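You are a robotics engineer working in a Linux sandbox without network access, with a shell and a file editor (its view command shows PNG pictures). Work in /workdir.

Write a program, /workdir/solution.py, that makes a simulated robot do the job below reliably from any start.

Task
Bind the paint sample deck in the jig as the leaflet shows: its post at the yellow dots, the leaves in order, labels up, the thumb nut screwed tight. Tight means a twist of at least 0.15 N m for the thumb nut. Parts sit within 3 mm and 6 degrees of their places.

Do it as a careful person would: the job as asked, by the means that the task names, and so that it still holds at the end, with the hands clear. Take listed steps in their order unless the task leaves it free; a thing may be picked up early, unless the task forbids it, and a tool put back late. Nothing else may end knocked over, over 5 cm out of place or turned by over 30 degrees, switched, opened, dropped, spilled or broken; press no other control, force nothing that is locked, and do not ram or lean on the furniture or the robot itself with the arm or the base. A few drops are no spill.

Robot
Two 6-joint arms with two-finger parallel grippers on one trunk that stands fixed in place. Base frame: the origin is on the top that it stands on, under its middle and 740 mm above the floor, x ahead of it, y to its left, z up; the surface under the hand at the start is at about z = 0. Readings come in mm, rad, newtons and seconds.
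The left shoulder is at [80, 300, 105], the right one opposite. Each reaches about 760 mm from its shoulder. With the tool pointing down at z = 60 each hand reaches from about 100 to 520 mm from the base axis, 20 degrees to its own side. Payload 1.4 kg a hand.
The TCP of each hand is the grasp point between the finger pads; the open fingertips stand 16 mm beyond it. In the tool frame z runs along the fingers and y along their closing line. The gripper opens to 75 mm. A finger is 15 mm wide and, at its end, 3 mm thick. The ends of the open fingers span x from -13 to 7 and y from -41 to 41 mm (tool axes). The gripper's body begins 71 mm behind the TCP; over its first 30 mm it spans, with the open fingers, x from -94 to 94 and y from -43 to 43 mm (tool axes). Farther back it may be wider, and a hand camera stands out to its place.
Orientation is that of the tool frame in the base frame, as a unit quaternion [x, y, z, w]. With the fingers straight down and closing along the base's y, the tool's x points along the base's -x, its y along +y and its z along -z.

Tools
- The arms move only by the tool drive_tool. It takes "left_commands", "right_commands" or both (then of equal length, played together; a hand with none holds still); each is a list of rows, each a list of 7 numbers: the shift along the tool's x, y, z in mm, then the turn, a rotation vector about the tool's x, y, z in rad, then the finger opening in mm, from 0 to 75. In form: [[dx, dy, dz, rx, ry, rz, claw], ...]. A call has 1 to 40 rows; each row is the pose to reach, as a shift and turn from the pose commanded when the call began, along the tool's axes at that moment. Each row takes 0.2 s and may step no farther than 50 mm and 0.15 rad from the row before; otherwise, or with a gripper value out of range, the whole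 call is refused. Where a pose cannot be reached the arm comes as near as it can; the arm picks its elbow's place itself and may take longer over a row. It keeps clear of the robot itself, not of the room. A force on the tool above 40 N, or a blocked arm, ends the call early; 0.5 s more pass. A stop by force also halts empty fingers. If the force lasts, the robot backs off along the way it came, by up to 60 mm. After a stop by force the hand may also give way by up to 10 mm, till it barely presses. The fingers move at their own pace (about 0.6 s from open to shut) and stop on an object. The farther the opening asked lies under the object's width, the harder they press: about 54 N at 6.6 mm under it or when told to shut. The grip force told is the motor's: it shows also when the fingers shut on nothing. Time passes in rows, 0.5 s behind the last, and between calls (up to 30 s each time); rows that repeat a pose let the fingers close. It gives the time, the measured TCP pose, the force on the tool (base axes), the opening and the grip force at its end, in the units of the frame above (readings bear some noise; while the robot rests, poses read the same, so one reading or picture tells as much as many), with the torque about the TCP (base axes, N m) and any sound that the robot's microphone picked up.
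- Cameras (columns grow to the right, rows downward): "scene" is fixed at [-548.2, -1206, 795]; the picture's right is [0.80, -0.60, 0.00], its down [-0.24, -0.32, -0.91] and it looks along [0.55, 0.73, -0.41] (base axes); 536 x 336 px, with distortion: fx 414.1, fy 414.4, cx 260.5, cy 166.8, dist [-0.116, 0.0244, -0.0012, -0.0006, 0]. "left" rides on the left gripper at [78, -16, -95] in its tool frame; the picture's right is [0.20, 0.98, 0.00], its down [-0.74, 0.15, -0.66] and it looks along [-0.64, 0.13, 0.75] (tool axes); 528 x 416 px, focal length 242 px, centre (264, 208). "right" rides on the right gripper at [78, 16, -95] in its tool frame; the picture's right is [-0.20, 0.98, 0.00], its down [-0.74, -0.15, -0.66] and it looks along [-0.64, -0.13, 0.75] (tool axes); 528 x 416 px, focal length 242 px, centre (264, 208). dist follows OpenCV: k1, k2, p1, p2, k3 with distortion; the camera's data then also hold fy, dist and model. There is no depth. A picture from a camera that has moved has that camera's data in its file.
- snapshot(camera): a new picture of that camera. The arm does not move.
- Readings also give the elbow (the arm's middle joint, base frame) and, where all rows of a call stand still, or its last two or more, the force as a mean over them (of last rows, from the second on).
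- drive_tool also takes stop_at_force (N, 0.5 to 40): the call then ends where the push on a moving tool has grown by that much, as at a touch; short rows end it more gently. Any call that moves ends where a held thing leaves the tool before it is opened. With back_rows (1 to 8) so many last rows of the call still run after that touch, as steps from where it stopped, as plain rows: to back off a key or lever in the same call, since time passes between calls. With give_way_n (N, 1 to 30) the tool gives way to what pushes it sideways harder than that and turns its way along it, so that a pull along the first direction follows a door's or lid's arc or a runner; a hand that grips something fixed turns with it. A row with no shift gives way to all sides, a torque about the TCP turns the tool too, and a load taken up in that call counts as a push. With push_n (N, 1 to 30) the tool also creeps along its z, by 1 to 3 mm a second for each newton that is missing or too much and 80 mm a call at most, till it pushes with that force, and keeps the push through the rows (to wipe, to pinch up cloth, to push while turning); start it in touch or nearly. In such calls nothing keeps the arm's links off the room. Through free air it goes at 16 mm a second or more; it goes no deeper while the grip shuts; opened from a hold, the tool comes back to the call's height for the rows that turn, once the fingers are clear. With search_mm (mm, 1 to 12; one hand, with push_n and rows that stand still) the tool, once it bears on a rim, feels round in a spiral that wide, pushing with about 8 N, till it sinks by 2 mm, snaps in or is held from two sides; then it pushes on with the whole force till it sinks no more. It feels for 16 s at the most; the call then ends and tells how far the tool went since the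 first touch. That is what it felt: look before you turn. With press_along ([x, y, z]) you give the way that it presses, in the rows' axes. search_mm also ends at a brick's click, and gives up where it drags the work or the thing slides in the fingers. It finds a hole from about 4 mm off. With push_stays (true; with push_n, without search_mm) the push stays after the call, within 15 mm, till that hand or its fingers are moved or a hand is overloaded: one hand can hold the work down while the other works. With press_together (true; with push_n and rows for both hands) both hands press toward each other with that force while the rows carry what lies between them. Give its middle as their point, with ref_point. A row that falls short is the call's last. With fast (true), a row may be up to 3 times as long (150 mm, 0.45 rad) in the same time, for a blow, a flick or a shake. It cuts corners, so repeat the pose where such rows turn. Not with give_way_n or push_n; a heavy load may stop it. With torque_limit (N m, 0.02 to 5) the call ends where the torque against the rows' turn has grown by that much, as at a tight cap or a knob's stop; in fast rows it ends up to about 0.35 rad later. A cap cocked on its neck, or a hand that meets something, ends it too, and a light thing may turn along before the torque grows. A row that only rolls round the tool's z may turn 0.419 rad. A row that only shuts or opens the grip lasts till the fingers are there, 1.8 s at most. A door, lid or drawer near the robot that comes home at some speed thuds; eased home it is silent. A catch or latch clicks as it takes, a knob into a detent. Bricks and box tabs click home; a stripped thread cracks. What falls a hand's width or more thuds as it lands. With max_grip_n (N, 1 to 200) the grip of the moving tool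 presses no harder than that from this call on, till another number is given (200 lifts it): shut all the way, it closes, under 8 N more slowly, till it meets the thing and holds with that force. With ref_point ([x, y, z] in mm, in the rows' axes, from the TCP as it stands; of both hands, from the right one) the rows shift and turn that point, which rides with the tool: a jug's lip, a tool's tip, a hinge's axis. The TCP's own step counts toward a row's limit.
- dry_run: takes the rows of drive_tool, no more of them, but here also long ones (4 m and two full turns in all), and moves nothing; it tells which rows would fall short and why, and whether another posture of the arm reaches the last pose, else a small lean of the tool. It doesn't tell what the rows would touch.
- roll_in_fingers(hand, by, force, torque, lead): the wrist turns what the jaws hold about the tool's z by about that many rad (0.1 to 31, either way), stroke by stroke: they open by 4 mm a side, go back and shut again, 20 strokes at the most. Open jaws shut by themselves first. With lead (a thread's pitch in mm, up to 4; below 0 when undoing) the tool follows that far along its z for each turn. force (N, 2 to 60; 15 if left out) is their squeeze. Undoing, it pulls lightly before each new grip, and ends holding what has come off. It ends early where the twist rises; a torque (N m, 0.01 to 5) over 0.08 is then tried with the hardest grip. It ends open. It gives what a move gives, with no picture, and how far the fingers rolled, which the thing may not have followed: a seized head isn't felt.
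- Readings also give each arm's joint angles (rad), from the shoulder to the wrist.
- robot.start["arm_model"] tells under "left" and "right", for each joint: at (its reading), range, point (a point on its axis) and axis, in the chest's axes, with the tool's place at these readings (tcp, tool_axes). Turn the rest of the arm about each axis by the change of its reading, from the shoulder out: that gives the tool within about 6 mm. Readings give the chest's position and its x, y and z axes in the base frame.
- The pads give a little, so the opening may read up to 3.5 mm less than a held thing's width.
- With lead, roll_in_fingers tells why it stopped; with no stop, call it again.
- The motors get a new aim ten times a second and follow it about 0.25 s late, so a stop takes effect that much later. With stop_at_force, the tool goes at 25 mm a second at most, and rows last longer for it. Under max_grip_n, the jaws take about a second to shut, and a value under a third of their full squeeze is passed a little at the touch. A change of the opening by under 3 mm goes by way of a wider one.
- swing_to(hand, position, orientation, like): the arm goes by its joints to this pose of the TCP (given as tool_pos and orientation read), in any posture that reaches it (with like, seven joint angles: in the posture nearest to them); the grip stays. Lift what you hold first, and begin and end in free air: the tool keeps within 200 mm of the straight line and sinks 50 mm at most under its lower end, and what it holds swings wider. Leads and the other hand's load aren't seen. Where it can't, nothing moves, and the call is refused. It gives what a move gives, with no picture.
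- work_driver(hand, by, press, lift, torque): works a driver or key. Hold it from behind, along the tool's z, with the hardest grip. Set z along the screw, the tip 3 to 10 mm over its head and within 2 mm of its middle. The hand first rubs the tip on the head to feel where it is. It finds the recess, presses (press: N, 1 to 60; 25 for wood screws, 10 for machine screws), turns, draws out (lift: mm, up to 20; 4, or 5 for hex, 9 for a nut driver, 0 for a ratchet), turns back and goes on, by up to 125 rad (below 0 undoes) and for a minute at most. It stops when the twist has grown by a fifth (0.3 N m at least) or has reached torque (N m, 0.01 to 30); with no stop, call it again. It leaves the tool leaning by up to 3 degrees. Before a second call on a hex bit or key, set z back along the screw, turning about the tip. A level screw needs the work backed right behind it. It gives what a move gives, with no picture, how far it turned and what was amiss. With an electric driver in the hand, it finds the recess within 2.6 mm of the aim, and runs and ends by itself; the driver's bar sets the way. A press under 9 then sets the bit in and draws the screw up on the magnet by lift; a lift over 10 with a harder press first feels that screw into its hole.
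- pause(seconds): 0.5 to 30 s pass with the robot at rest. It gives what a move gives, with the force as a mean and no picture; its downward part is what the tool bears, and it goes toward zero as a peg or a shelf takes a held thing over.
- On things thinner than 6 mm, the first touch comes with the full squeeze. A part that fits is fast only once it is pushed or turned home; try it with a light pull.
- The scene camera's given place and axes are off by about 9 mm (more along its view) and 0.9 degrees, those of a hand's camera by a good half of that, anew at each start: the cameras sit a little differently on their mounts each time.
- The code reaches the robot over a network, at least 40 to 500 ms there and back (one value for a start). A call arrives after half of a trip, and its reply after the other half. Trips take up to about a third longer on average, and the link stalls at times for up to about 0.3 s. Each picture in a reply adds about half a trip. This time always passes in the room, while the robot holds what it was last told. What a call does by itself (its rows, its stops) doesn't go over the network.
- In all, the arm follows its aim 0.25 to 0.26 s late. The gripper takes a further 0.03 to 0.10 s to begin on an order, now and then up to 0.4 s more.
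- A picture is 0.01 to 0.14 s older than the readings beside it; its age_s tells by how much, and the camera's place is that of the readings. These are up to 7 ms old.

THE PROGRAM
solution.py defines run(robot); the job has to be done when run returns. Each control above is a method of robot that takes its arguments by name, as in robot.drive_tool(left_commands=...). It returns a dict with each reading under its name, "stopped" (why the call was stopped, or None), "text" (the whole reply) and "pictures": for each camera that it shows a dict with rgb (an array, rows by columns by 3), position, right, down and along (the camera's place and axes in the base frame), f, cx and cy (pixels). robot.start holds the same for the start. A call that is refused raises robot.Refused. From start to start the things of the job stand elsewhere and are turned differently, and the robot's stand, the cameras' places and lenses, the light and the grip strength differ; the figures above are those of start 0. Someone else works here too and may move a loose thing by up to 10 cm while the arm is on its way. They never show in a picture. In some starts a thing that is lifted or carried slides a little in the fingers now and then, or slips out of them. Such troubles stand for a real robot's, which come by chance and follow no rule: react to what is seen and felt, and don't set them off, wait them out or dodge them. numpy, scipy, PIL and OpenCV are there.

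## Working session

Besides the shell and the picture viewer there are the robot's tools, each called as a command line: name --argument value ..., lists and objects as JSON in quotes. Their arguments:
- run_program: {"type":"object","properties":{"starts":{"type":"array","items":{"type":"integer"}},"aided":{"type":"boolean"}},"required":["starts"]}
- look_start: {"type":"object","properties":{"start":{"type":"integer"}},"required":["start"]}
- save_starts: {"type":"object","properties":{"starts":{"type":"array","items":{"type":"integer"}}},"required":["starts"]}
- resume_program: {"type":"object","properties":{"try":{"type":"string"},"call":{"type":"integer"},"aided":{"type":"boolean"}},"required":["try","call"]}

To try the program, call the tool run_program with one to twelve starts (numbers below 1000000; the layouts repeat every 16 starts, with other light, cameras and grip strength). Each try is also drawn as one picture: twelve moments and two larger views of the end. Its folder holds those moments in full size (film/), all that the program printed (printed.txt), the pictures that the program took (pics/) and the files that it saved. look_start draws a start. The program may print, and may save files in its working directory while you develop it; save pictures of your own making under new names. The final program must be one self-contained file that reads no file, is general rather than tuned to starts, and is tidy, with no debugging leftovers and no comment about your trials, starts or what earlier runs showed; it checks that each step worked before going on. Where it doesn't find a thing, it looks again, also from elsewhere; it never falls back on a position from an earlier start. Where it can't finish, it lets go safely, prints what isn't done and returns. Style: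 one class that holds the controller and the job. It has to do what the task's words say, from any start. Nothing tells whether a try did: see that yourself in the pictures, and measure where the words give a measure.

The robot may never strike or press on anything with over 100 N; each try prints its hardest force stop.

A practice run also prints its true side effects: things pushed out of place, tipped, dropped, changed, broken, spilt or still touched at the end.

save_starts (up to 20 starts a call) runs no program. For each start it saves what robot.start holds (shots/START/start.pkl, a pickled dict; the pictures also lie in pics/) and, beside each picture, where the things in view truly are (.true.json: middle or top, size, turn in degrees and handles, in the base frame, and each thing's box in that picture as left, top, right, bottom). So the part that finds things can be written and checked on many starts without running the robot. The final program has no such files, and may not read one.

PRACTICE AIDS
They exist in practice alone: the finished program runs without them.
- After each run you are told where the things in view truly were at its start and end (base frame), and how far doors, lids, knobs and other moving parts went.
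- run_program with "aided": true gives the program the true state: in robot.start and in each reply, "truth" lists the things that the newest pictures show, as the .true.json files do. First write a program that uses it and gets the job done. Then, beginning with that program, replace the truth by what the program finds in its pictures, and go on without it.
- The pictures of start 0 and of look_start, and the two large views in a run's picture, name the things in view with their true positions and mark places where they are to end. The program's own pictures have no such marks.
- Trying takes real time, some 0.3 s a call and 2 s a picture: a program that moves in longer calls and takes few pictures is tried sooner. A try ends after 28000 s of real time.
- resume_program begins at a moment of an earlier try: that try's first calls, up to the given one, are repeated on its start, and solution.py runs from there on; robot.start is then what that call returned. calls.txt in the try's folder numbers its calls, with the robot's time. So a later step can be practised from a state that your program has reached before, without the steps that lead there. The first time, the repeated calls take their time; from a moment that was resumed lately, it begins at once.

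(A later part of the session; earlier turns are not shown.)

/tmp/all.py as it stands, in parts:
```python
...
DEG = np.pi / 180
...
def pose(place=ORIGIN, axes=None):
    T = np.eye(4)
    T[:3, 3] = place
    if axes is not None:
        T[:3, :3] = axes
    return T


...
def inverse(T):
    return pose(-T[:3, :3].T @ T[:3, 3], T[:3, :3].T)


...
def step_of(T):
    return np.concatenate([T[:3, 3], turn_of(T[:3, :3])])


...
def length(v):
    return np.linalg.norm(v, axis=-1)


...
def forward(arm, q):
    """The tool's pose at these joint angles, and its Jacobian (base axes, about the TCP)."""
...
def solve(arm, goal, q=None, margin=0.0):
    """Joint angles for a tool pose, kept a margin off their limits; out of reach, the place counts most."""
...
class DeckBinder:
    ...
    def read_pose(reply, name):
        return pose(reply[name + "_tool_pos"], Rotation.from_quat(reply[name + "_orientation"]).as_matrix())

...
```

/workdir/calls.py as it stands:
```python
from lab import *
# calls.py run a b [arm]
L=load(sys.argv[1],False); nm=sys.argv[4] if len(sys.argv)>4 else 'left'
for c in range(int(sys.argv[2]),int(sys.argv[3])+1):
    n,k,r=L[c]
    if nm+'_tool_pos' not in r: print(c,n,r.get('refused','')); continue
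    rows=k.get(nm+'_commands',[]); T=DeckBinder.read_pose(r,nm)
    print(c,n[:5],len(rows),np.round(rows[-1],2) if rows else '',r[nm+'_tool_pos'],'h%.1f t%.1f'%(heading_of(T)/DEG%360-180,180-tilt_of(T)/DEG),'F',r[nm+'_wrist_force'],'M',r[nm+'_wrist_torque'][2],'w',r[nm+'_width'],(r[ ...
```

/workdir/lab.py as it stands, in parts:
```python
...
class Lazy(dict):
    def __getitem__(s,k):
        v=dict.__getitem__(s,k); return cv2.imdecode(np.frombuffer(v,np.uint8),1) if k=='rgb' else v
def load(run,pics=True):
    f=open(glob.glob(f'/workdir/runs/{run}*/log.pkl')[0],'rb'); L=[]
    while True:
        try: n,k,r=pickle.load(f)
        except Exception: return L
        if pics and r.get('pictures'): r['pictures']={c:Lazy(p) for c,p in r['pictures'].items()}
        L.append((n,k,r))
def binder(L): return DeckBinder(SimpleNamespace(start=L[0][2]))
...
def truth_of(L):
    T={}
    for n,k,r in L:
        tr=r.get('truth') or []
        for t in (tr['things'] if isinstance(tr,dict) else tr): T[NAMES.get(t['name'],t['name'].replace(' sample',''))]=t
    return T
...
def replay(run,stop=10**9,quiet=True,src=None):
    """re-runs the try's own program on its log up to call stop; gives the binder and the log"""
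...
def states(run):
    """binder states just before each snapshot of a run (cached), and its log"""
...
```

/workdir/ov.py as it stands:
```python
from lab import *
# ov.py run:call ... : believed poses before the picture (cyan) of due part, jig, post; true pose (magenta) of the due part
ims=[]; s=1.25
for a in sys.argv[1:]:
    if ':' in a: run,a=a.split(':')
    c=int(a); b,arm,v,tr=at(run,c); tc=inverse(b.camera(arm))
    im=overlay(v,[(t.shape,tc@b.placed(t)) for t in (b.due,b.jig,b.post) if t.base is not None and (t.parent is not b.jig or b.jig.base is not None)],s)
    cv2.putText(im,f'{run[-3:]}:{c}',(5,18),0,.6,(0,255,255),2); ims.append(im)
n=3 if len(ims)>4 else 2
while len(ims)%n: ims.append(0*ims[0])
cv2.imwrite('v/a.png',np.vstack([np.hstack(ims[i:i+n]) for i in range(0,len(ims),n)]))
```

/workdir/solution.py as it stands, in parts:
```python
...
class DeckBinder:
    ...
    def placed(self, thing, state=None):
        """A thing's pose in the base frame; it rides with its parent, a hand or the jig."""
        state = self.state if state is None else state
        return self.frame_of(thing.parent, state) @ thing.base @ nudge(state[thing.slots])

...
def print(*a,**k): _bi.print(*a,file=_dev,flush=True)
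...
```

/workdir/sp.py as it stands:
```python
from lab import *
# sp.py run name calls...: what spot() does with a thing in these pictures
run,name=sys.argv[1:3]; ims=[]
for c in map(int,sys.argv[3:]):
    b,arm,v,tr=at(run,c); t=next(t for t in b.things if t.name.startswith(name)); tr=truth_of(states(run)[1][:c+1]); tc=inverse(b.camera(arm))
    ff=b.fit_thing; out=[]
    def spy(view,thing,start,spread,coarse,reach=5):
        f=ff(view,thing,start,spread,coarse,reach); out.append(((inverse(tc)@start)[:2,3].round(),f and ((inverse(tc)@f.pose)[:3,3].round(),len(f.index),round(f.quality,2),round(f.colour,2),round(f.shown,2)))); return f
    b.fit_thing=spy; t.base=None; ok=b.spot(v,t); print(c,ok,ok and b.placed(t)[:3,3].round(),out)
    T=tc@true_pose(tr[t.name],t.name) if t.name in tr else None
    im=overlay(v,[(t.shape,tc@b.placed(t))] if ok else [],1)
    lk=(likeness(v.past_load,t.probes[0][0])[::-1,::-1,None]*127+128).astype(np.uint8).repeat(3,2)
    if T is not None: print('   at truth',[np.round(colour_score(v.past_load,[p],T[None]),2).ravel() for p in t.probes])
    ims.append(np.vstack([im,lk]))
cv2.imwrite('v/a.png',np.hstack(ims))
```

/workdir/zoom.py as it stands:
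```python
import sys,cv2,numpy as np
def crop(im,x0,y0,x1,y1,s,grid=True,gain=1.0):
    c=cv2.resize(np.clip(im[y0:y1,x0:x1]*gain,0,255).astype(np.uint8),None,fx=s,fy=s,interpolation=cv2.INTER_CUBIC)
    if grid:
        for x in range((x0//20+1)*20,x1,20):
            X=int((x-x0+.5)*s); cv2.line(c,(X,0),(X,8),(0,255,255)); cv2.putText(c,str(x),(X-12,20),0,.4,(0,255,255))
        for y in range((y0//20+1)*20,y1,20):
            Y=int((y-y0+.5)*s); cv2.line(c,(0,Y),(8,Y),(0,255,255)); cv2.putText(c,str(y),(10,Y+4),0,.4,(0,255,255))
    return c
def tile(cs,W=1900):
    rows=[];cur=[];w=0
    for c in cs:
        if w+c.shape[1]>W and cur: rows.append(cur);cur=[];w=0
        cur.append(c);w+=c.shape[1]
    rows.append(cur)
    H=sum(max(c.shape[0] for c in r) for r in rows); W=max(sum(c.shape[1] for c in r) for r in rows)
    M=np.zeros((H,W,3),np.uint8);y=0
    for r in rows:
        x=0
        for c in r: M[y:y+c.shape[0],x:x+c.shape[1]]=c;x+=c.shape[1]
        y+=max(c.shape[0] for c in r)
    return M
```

View /workdir/v/b.png

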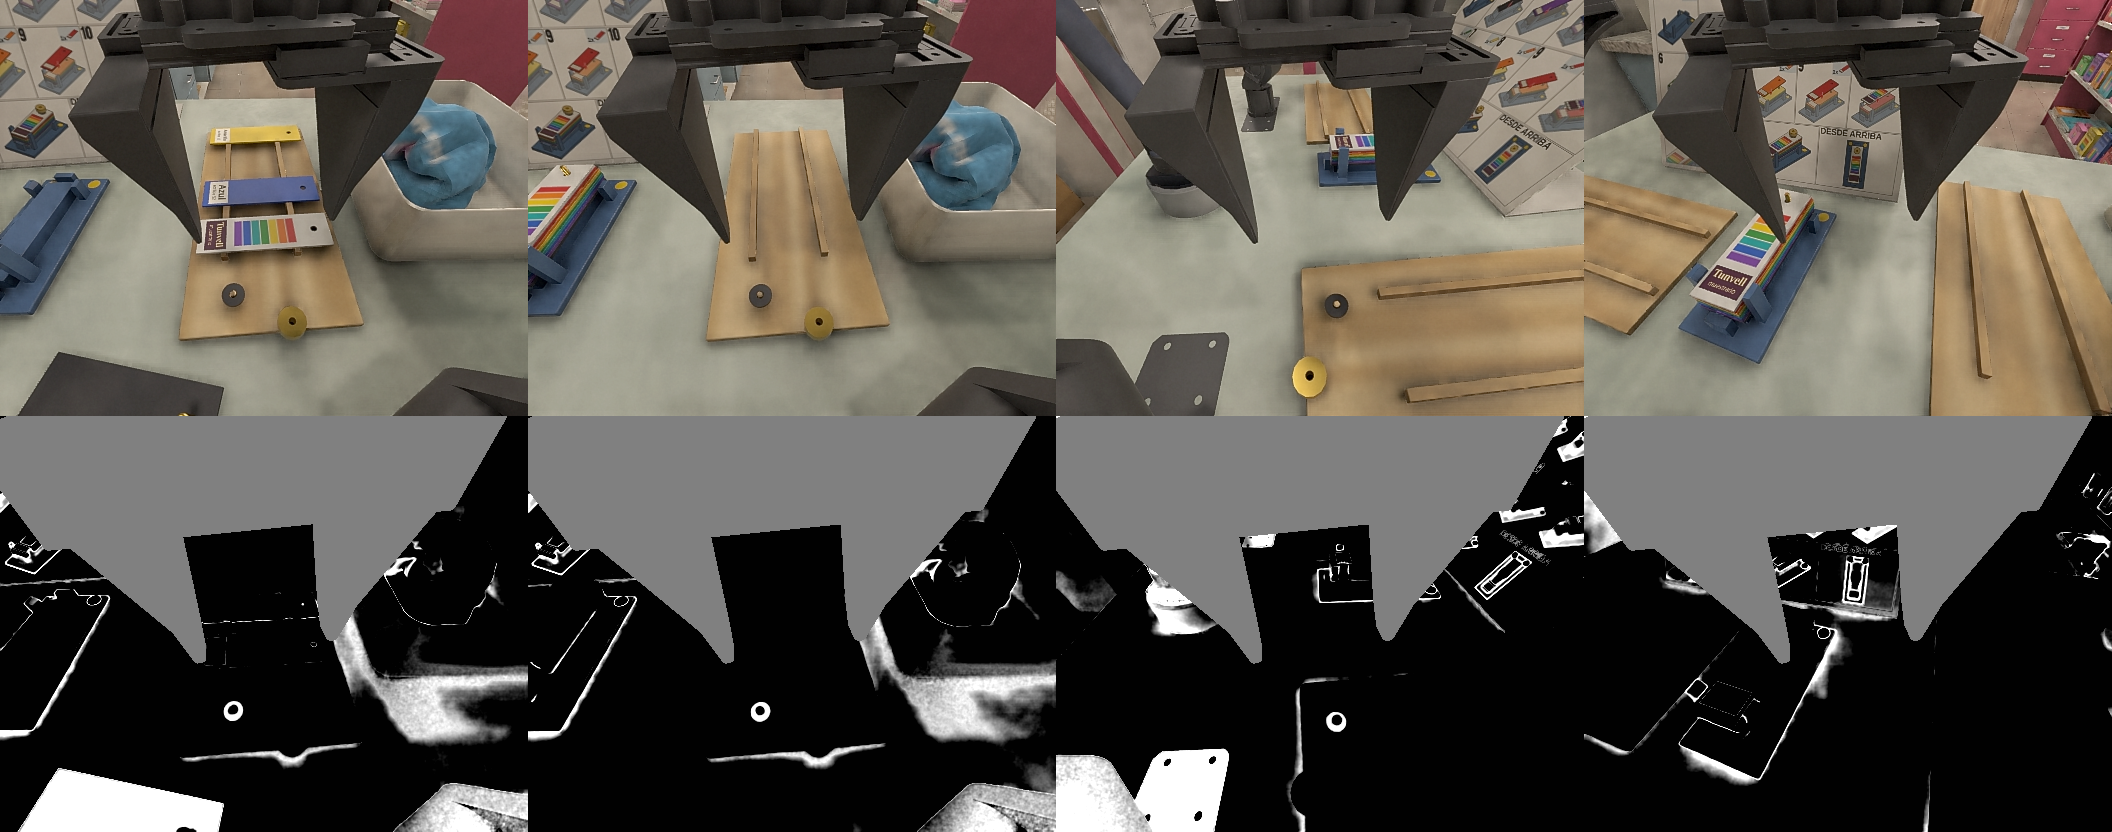

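```bash
cd /workdir; timeout 200 python3 sp.py 022_start212 back 6 10 12 >/dev/null; cp v/a.png v/b.png; timeout 100 python3 ov.py 022_start217:134 139 141 2>&1 | tail -1; grep -A14 "^green" runs/022_start217/dev.txt | cut -c1-200; grep -n -A6 "^13[3-7]" runs/022_start217/calls.txt | head -12
```

```text
KeyError: 139
green leaf call 124 t 162 cpu 12
  plan left -3 10 [328.18 162.12  22.86] 1
  grip [ 0.3  0.5 -0.4 -0.2 -0.5 -0.1] 45.1 in hand [ 0.3  0.2 -0.3  0.3 -0.4 -0. ] 0.98
    136 aside 123/99/81 92/86/96 66/84/100 [-0.7 61.5 22.5] [-0.2 -0.3  0.3] [330.0, 111.0, 89.0] -90.0
  #137 STOP drive_tool stopped in row 7 (left hand): the held thing left the tool; the commanded pose is now the measured one
Trouble: the green leaf slipped out of the fingers.
   at 138
Trouble: the green leaf is out of reach.
   at 146
Trouble: the green leaf is out of reach.
   at 146
Trouble: the green leaf is out of reach.
   at 146
Trouble: the green leaf is out of reach.
   at 146
133:133 173.5 s drive_tool
134:134 173.6 s snapshot
135:135 175.5 s drive_tool
136:136 175.6 s snapshot
137:137 178.7 s drive_tool
138-138 179.6 s swing_to
139-139 181.4 s drive_tool
140-140 181.6 s snapshot
141-141 184.5 s drive_tool
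142-142 186.8 s drive_tool
143-143 186.9 s snapshot
```

View /workdir/v/b.png

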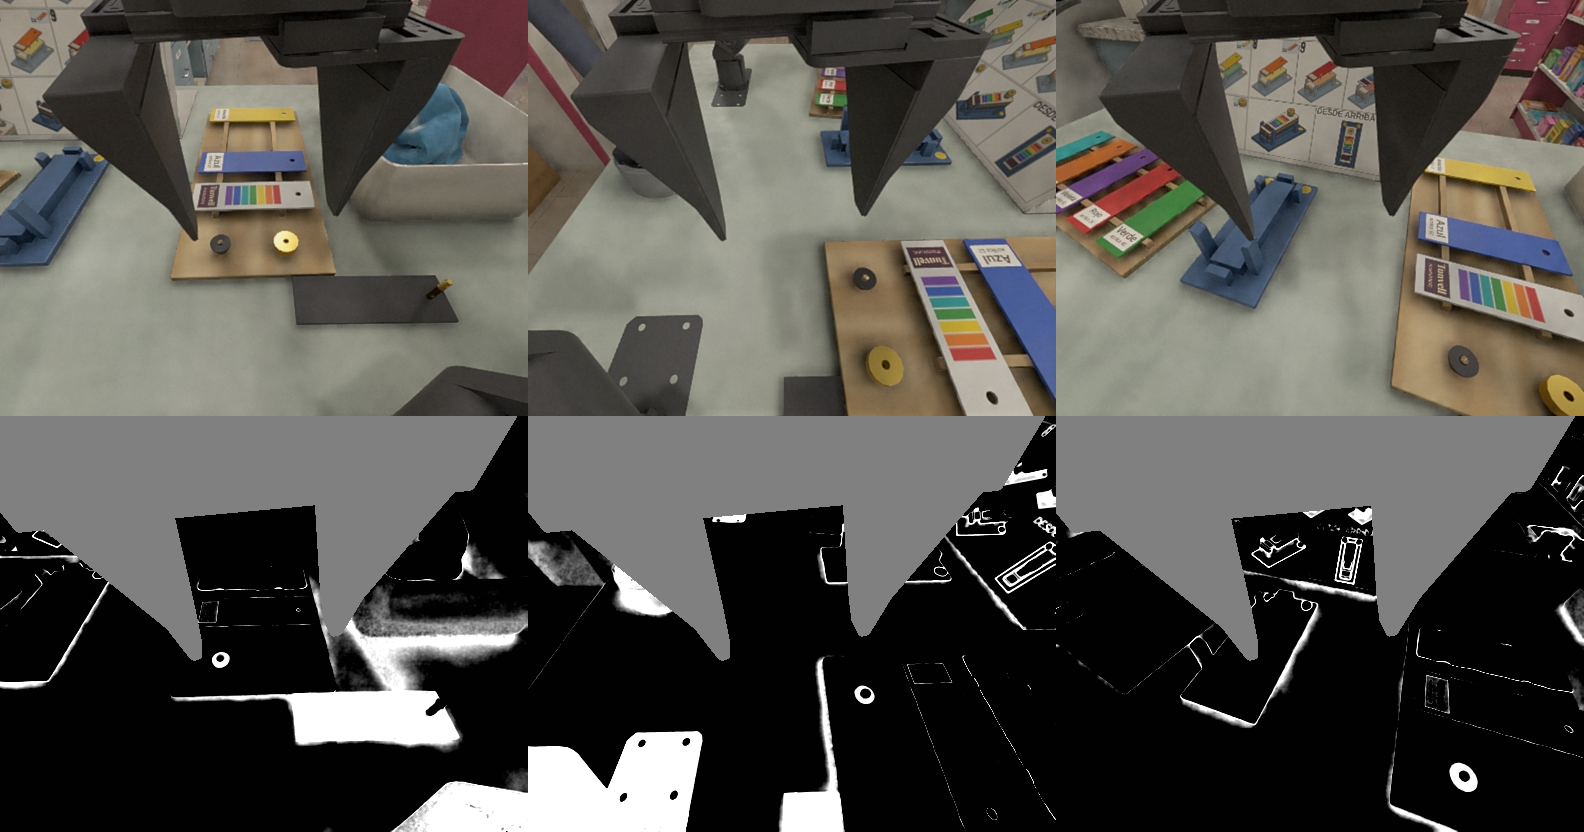

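```bash
cd /workdir; ls -la --time-style=full-iso runs/022_*/log.pkl runs/022_*/solution.py runs/022_*/film.png | awk '{print $7,$9}' | cut -c1-8,19-; timeout 100 python3 ov.py 022_start217:136 140 143 2>&1 | tail -1; timeout 50 python3 calls.py 022_start217 137 138; timeout 60 python3 - <<'EOF'
from lab import *
S,L=states('022_start217')
print(L[137][2]['text'][-500:])
print({k:v for k,v in truth_of(L)['green leaf'].items() if k!='box'})
for n in ('leaf board','cover board'): print({k:v for k,v in truth_of(L)[n].items() if k!='box'})
b,_=replay('022_start217',146); T=b.placed(b.due); print(T.round(2))
EOF
```

```text
00:00:00 runs/022_start208/film.png
00:03:02 runs/022_start208/log.pkl
23:40:28 runs/022_start208/solution.py
00:00:00 runs/022_start212/film.png
00:06:15 runs/022_start212/log.pkl
23:40:27 runs/022_start212/solution.py
00:00:00 runs/022_start214/film.png
23:54:52 runs/022_start214/log.pkl
23:40:29 runs/022_start214/solution.py
00:00:00 runs/022_start215/film.png
23:53:01 runs/022_start215/log.pkl
23:40:30 runs/022_start215/solution.py
00:00:00 runs/022_start217/film.png
23:44:29 runs/022_start217/log.pkl
23:41:09 runs/022_start217/solution.py
00:00:00 runs/022_start219/film.png
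00:12:18 runs/022_start219/log.pkl
23:41:05 runs/022_start219/solution.py
137 drive 7 [  5.72 -63.03  12.7    0.01   0.     0.     0.  ] [345.2, 36.3, 97.2] h0.6 t14.7 F [0.5, -0.4, 1.3] M 0.0 w 17.6 stopped in row 7 (left hand): the held t
138 swing 0  [345.9, 36.7, 97.0] h0.7 t14.7 F [-1.4, 0.5, -0.7] M 0.01 w 0.0 
.016, 0.0]
right_wrist_force: [-0.9, 0.0, -0.1]
right_wrist_torque: [0.02, 0.03, 0.0]
right_width: 61.0
right_gripper_force: 0.0
right_joint angles: [-0.005, -0.154, 0.0, 1.96, 1.335, 1.539, -0.005]
right_elbow: [39.2, -300.0, 365.8]
left joints allow a turn about the tool's z of: [2.793, -1.222]
chest position: [-0.0, -0.0, 105.0]
chest axes: [[1.0, 0.0, 0.0], [0.0, 1.0, 0.0], [0.0, 0.0, 1.0]]
stopped in row 7 (left hand): the held thing left the tool; the commanded pose is now the measured one
{'name': 'green sample leaf', 'centre': [360.0, 116.0, 12.0], 'size': [46.0, 150.0, 3.0], 'yaw': -90.0, 'tilt': 28, 'foot_top_z': [0.0, 24.0]}
{'name': 'leaf board', 'centre': [331.0, 297.0, 9.0], 'size': [340.0, 170.0, 18.0], 'yaw': -93.0, 'tilt': 0, 'foot_top_z': [0.0, 18.0]}
{'name': 'cover board', 'centre': [385.0, -213.0, 12.0], 'size': [340.0, 170.0, 24.0], 'yaw': 180.0, 'tilt': 0, 'foot_top_z': [0.0, 24.0]}
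[[  1.     0.    -0.   363.89]
 [ -0.     0.89  -0.46 115.27]
 [  0.     0.46   0.89  13.28]
 [  0.     0.     0.     1.  ]]
```

View /workdir/v/a.png

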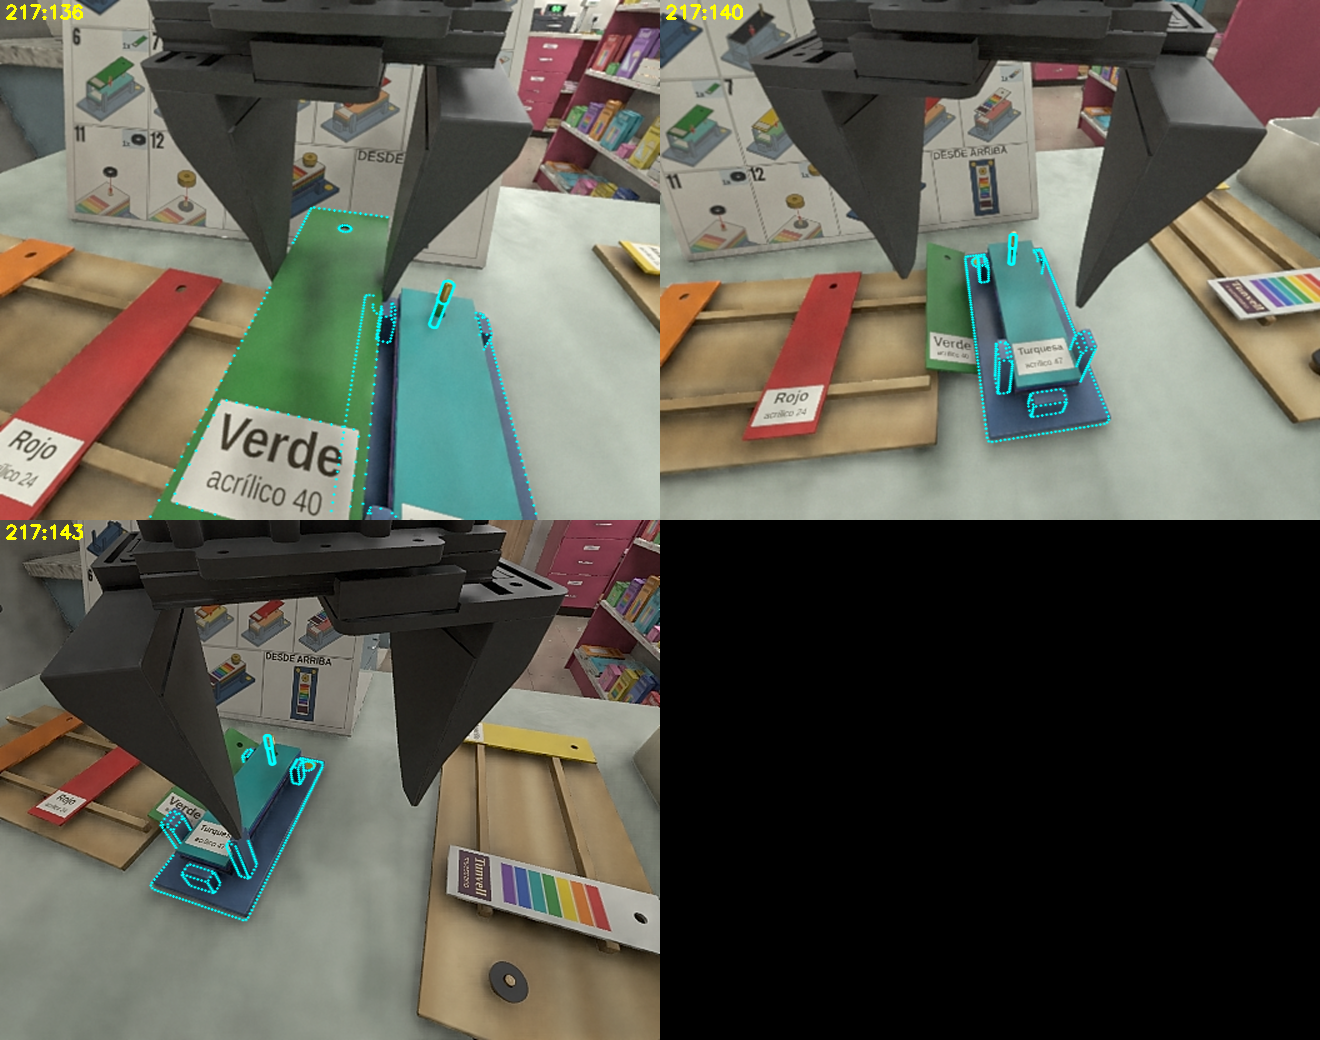

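```bash
cd /workdir; awk '/^front cover/{p=1} /^washer/{p=0} p' runs/022_start208/dev.txt | cut -c1-140 | head -34; timeout 100 python3 ov.py 022_start208:542 544 2>&1 | tail -1; for s in 208 212 214 215 217; do echo $s $(awk '/^purple/{p=1} p&&/ sunk /{printf "%s ", $0 "\n"}' runs/022_start$s/dev.txt | sed -E 's/.*sunk [^[]*\[([^]]*)\].*/(\1)/' | tr -s ' ' | tr '\n' ' '); done
```

```text
front cover call 526 t 791 cpu 46
  plan right -90 10 [ 315.99 -212.94   21.42] 1
  grip [-1.  -0.6 -0.2  0.1 -0.  -0. ] 45.1 in hand [-1.3 -0.2  0.3  0.3  0.1 -0.5] 0.86
    541 aside 128/86/76 98/83/88 46/78/100 [  1.1 -62.5  22.8] [ 0.1  0.2 -1. ] [331.0, -11.0, 90.0] -91.0
    543 over 128/88/68 82/89/93 - [-0.1  0.2  9.7] [-0.4  0.1  0.3] [329.0, 50.0, 77.0] -90.0
    546 aim 128/89/69 87/95/97 - [-0.3  0.1  6.4] [-0.6  0.4 -0.1] [329.0, 50.0, 74.0] -90.0
        miss [-0.5 -0.1]
    548 sunk 128/89/62 88/88/96 - [-1.2 -1.  -0.5] [-1.3  0.7  0. ] [328.0, 49.0, 67.0] -90.0
  MISS [-0.1   0.01  0.07]
    550 up 128/86/68 85/91/97 - [-1.1 -0.7  8. ] [-0.6  0.1  0. ] [328.0, 49.0, 75.0] -90.0
    559 aim 128/89/68 81/93/89 - [0.1 0.2 7.2] [-1.3  0.5 -0.2] [330.0, 50.0, 74.0] -90.0
        miss [-0.2 -0. ]
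    561 sunk 128/89/65 87/93/97 - [-1.3 -1.5 -0.4] [-2.2  1.1 -0.3] [328.0, 49.0, 68.0] -90.0
  MISS [ 0.02 -0.01 -0.02]
    563 up 128/86/69 86/93/88 - [-2.  -2.2  8.2] [-1.4  0.5 -0.3] [328.0, 48.0, 76.0] -90.0
    572 aim 128/89/64 92/93/92 - [-0.4 -0.1  1.7] [-0.8 -0.1 -0.2] [329.0, 50.0, 68.0] -90.0
        miss [-0.4 -0.2]
    574 sunk 128/89/61 94/94/89 - [-1.1 -0.7 -0.5] [-1.   0.1 -0.1] [328.0, 49.0, 67.0] -90.0
  MISS [-0.09  0.01  0.06]
    576 up 128/86/68 89/91/93 - [-2.4 -2.2  7. ] [-0.6 -0.2 -0.1] [327.0, 48.0, 74.0] -90.0
    581 aim 128/89/65 87/91/96 - [-0.1  0.1  6.2] [-0.3 -0.7 -0.1] [330.0, 50.0, 72.0] -90.0
        miss [-0.4 -0.1]
    583 sunk 128/87/60 94/92/91 - [-0.8 -0.9 -0.7] [-1.  -0.2 -0.1] [329.0, 49.0, 66.0] -90.0
  MISS [-0.36  0.05  0.27]
    585 up 128/89/61 88/88/93 - [-1.  -1.1  9.2] [-0.2 -0.8 -0.1] [329.0, 49.0, 75.0] -90.0
Trouble: the front cover won't go in.
   at 585
    587 aside 128/85/69 88/80/89 48/79/100 [ -3.  -58.7  20. ] [-0.5  0.1 -0.2] [327.0, -8.0, 87.0] -90.0
    589 over 128/88/67 81/93/93 - [ 0.6 -1.8 10. ] [ 0.2 -0.1 -0.3] [331.0, 48.0, 77.0] -90.0
    592 aim 128/89/60 80/95/89 - [ 0.2 -0.1  5.3] [0.1 0.7 0. ] [330.0, 50.0, 73.0] -90.0
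        miss [ 0.1 -0.3]
    594 sunk 128/87/58 82/95/97 - [-0.9 -1.5 -0.6] [-0.7  1.3  0.1] [329.0, 48.0, 68.0] -90.0
  MISS [-0.3   0.04  0.24]
    596 up 128/83/63 81/93/86 - [-1.3 -1.8 10.2] [0.2 0.5 0. ] [329.0, 48.0, 78.0] -90.0
KeyError: 542
208 ( 0.9 0. -7.3) ( 0.3 0.2 -8. ) (-0.4 -1.3 -9.2) ( 0.3 0.1 -8.7) (-0.4 0.8 -8.7) (-0.6 -1. -8.9) ( -0.5 0.2 -11.1) ( 0.5 0.6 -8.9) (-1.2 -1. -0.5) (-1.3 -1.5 -0.4) (-1.1 -0.7 -0.5) (-0.8 -0.9 -0.7) (-0.9 -1.5 -0.6) ( -0.6 -1.2 -10.6) (-1.1 -0.8 -6.5) (-0.4 -0.8 -1.8)
212 (-0.7 1.4 -8.9) ( -0.5 -0.6 -10.7) ( -0.4 1.1 -10. ) (-0.5 0.6 -9.6) (-0.3 -1. -7.1) (-0.9 0.5 -8. ) (-0.7 0.8 -8.3) ( 0.1 -0.5 -8. ) (-0.6 -0.5 -7. ) ( 0.3 -0.6 -1.8)
214 (-0.8 0.8 -9.2) (-1. -0.7 -9.8) (-1.1 1.5 -9.3) (-1.1 1.2 -8.7) (-0.5 -0.7 -9.2) (-1. 1.2 -9.8) (-0.6 0.8 -7.3) (-1. -0.9 -7. ) (-0.4 -1. -7.5) ( 0.1 -0.8 -2. )
215 ( -1.1 0.4 -10.6) (-0.3 -1.1 -8.1) (-0.5 0.6 -8.8) (-0.6 0.9 -9.6) (-0.6 -1. -7.2) ( 0.4 1.1 -11.4) (-0.5 1.1 -8.3) (-0.1 -0.6 -7.3)
217 (-0.2 0.5 -7.9) (-1.1 -0.5 -9.1) (-1.2 1.1 -9. )
```

```bash
cd /workdir; timeout 200 python3 - <<'EOF'
from lab import *
for run in ('022_start208','022_start214','022_start219'):
    L=load(run); b=binder(L); last=L[0][2]; E=[]
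    for c,(n,k,r) in enumerate(L[1:],1):
        if n=='snapshot':
            a=b.arms[k['camera']=='right']; p=r['pictures'][a.name]
            C=pose(p['position'],Rotation.from_matrix(np.transpose([p[x] for x in ('right','down','along')])).as_matrix())
            e=step_of(inverse(b.read_pose(last,a.name))@C@inverse(a.mount)); E.append((length(e[:3]),length(e[3:])/DEG,c))
        elif 'left_tool_pos' in r: last=r
    E=np.array(E); print(run,np.percentile(E[:,0],[50,90,97]),np.percentile(E[:,1],[50,90,97]),E[np.argsort(-E[:,0])[:6]].round(1).tolist())
print({k:dict.__getitem__(p,k) for k in p if k!='rgb'}, r['text'][:200], last['left_orientation'], last['left_tool_pos'])
EOF
```

```text
022_start208 [0.56 1.58 1.99] [0.14 0.22 0.29] [[6.8, 1.3, 13.0], [3.7, 0.8, 19.0], [3.4, 0.6, 35.0], [2.2, 0.2, 72.0], [2.1, 0.2, 187.0], [2.1, 0.2, 114.0]]
022_start214 [0.47 1.47 1.98] [0.11 0.16 0.18] [[2.3, 0.2, 255.0], [2.3, 0.1, 61.0], [2.0, 0.1, 318.0], [2.0, 0.2, 253.0], [1.9, 0.1, 259.0], [1.7, 0.0, 65.0]]
022_start219 [0.57 0.89 1.33] [0.1  0.15 0.28] [[2.2, 0.4, 1707.0], [1.9, 0.3, 22.0], [1.8, 0.5, 272.0], [1.8, 0.4, 685.0], [1.7, 0.4, 274.0], [1.7, 0.3, 403.0]]
{'position': array([326.3, -13.5, 182.1]), 'right': array([-0.55,  0.83,  0.07]), 'down': array([0.5 , 0.26, 0.82]), 'along': array([ 0.67,  0.48, -0.56]), 'f': 241.6, 'cx': 264.0, 'cy': 208.0, 'age_s': 0.042} time_s: 1641.0
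left_tool_pos: [248.8, 301.1, 130.7]
left_orientation: [0.042, 0.999, 0.014, 0.006]
left_wrist_force: [0.4, 0.2, 1.4]
left_wrist_torque: [-0.04, 0.01, 0.0]
left_width: 75.0
left_gripper [0.042, 0.999, 0.014, 0.006] [248.8, 301.1, 130.7]
```

```bash
cd /workdir; timeout 200 python3 - <<'EOF'
from lab import *
np.set_printoptions(precision=5)
L=load('022_start214'); b=binder(L)
c=next(i for i in range(50,100) if L[i][0]=='snapshot'); p=L[c][2]['pictures']; print([{k:dict.__getitem__(x,k) for k in x if k!='rgb'} for x in p.values()],L[c][2]['text'][:300],list(L[c][2]))
np.set_printoptions(precision=2)
last=prev=L[0][2]
for c,(n,k,r) in enumerate(L[1:110],1):
    if n=='snapshot':
        a=b.arms[k['camera']=='right']; p=r['pictures'][a.name]
        C=pose(p['position'],Rotation.from_matrix(np.transpose([p[x] for x in ('right','down','along')])).as_matrix())
        T=b.read_pose(last,a.name); d=(C@inverse(a.mount))[:3,3]-T[:3,3]
        if c>35: print(c,a.name[0],'move',(T-b.read_pose(prev,a.name))[:3,3],'pic-reply',d,'dt',round(r['time_s']-last['time_s'],1),p['age_s'],len(L[c-1][1].get(a.name+'_commands',[])))
    elif 'left_tool_pos' in r: prev,last=last,r
EOF
```

```text
[{'position': array([251. ,  26.9, 164.3]), 'right': array([-0.2174,  0.9731, -0.0769]), 'down': array([0.607 , 0.1966, 0.77  ]), 'along': array([ 0.7644,  0.1207, -0.6333]), 'f': 241.6, 'cx': 264.0, 'cy': 208.0, 'age_s': 0.022}] taken ['stopped', 'text', 'taken', 'truth', 'pictures']Traceback (most recent call last):
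  File "<stdin>", line 12, in <module>
KeyError: 'time_s'
```

```bash
cd /workdir; timeout 200 python3 - <<'EOF'
from lab import *
L=load('022_start214'); b=binder(L)
last=prev=L[0][2]
for c,(n,k,r) in enumerate(L[1:115],1):
    if n=='snapshot':
        a=b.arms[k['camera']=='right']; p=r['pictures'][a.name]
        C=pose(p['position'],Rotation.from_matrix(np.transpose([p[x] for x in ('right','down','along')])).as_matrix())
        T=b.read_pose(last,a.name); d=(C@inverse(a.mount))[:3,3]-T[:3,3]
        j=next(i for i in range(c,c+9) if 'left_tool_pos' in L[i][2]); nx=(b.read_pose(L[j][2],a.name)-T)[:3,3] if a.name+'_commands' not in L[j][1] else ''
        if c>35: print(c,a.name[0],'move',(T-b.read_pose(prev,a.name))[:3,3].round(1),'pic-reply',d.round(1),len(L[c-1][1].get(a.name+'_commands',[])),nx)
    elif 'left_tool_pos' in r: prev,last=last,r
for a in b.arms: print(a.mount.round(4))
EOF
```

```text
36 l move [ 59.1  42.4 -84.9] pic-reply [-0.5  0.4 -0.1] 6 
38 l move [ -0.7   3.2 -36.1] pic-reply [-0.6  0.1  0. ] 5 
43 l move [-0.2 -0.3 29. ] pic-reply [-0.3  0.1  0.4] 4 [0.5 0.  0.9]
46 l move [  17.1 -191.9   39.2] pic-reply [-0.3 -0.4 -0.1] 9 
48 l move [  0.2 -63.  -13. ] pic-reply [-0.1 -0.4  0.1] 7 
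50 l move [ 0.1 -0.4 -2.7] pic-reply [-0.   0.3 -0.4] 2 
52 l move [ -1.    0.9 -13.3] pic-reply [-0.3  0.3 -0.1] 9 
56 l move [-0.6  1.2 42.9] pic-reply [-0.3 -0.3 -0. ] 6 [ 0.2 -0.5  0.6]
59 r move [136.6  77.3 -50.4] pic-reply [-1.3  0.8 -0.3] 16 
61 r move [  0.5   1.8 -36.8] pic-reply [-1.7  1.4 -0.8] 5 
65 r move [-0.9 -0.5 28.3] pic-reply [-1.2  1.2  0.2] 4 [0.7 0.5 0.7]
68 r move [-39.5 202.6  41.6] pic-reply [-0.5  0.  -0. ] 17 
70 r move [  0.2  61.1 -12.6] pic-reply [-0.  -0.2  0.3] 7 
74 r move [1.  1.1 1.1] pic-reply [-0.3  0.  -0.1] 2 
76 r move [ -1.1  -1.7 -14. ] pic-reply [-0.1  0.1 -0.1] 10 
80 r move [-0.3 -1.5 44.2] pic-reply [-0.2  0.2  0.1] 6 [0.2 0.1 0.2]
83 l move [ 93.8 136.5 -45.4] pic-reply [-0.2  0.2 -0.2] 8 
85 l move [ -1.8   1.9 -37.4] pic-reply [-0.4  0.2 -0.2] 5 
89 l move [ 0.2 -0.2 28.3] pic-reply [-0.2  0.1  0. ] 4 [0.3 0.2 0.4]
92 l move [  -0.1 -331.7   40.2] pic-reply [-0.3 -0.1 -0.1] 13 
94 l move [  0.2 -62.6 -10.8] pic-reply [ 0.8 -0.4 -0.4] 7 
98 l move [ 0.1 -0.1  0. ] pic-reply [ 0.5  0.4 -0.1] 2 
102 l move [ 0.  -0.3  0.2] pic-reply [-0.1  0.  -0.2] 2 
104 l move [ -1.2   1.4 -13.7] pic-reply [-0.2 -0.  -0.1] 10 
108 l move [-1.2  1.4 41.5] pic-reply [-0.2  0.1  0.1] 6 
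111 l move [-30.6 110.7 -11.8] pic-reply [ 0.2  0.1 -0.2] 8 
113 l move [ -0.6   2.4 -34.6] pic-reply [-0.2 -0.1 -0.3] 5 
[[  0.2   -0.74  -0.64  78.4 ]
 [  0.98   0.15   0.13 -16.3 ]
 [  0.    -0.66   0.75 -94.  ]
 [  0.     0.     0.     1.  ]]
[[ -0.2   -0.74  -0.64  77.86]
 [  0.98  -0.15  -0.13  17.21]
 [  0.    -0.66   0.75 -94.98]
 [  0.     0.     0.     1.  ]]
```

```bash
cd /workdir; timeout 200 python3 - <<'EOF'
from lab import *
for run in ('022_start214','022_start212','022_start215'):
  L=load(run); b=binder(L)
  for a in b.arms:
    last=L[0][2]; A=[];Y=[];A2=[];Y2=[];Y3=[]
    for c,(n,k,r) in enumerate(L[1:400],1):
        if n=='snapshot' and k['camera']==a.name:
            p=r['pictures'][a.name]
            C=pose(p['position'],Rotation.from_matrix(np.transpose([p[x] for x in ('right','down','along')])).as_matrix())
            T=b.read_pose(last,a.name); A.append(np.c_[np.eye(3),T[:3,:3]]); Y.append(C[:3,3]-T[:3,3])
            J=forward(a,np.delete(last[a.name+'_joint angles'],2))[0]; Y2.append(C[:3,3]-J[:3,3]); Y3.append(T[:3,3]-J[:3,3])
        elif 'left_tool_pos' in r: last=r
    A=np.vstack(A)
    for y in (Y,Y2,Y3):
        y=np.concatenate(y); x=np.linalg.solve(A.T@A+.01*np.eye(6),A.T@(y-A@np.r_[0,0,0,78,16*(1 if a.name=='right' else -1),-95]*(np.abs(y).max()>30))); res=(y-A@(x+np.r_[0,0,0,78,16*(1 if a.name=='right' else -1),-95]*(np.abs(y).max()>30))).reshape(-1,3)
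        print(run,a.name,x,res.std(0))
EOF
```

```text
022_start214 left [ 0.14 -0.1  -1.33  0.34 -0.19 -0.34] [0.25 0.31 0.17]
022_start214 left [ 0.31  0.08 -1.5   0.47 -0.27 -0.41] [0.32 0.34 0.32]
022_start214 left [ 0.18  0.18 -0.17  0.13 -0.08 -0.07] [0.25 0.21 0.26]
022_start214 right [-0.26  1.17 -0.54 -0.2   0.15 -0.48] [0.2  0.21 0.35]
022_start214 right [-0.19  1.24 -0.34 -0.19  0.07 -0.2 ] [0.3  0.3  0.41]
022_start214 right [ 0.07  0.07  0.2   0.01 -0.08  0.29] [0.25 0.26 0.28]
022_start212 left [ 0.    0.08 -0.35 -0.17 -0.25  0.06] [0.24 0.23 0.22]
022_start212 left [-0.05  0.04 -0.16 -0.21 -0.29  0.36] [0.28 0.24 0.24]
022_start212 left [-0.05 -0.04  0.18 -0.05 -0.04  0.3 ] [0.21 0.2  0.22]
022_start212 right [ 0.21 -0.87  0.32 -0.16  0.14  0.46] [0.22 0.23 0.23]
022_start212 right [ 0.24 -0.94  0.48 -0.08  0.23  0.69] [0.28 0.25 0.32]
022_start212 right [ 0.03 -0.07  0.15  0.07  0.09  0.23] [0.21 0.23 0.25]
022_start215 left [-0.02 -0.14  0.17 -0.1  -0.03  0.5 ] [0.25 0.26 0.24]
022_start215 left [ 0.02 -0.34  0.23 -0.06  0.06  0.75] [0.31 0.35 0.25]
022_start215 left [ 0.04 -0.2   0.06  0.03  0.09  0.25] [0.19 0.25 0.22]
022_start215 right [-0.24 -0.78  0.5  -0.1   0.19  0.58] [0.24 0.24 0.24]
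022_start215 right [-0.11 -0.79  0.31 -0.09  0.09  0.5 ] [0.32 0.26 0.34]
022_start215 right [ 0.12 -0.01 -0.19  0.01 -0.1  -0.08] [0.23 0.21 0.28]
```

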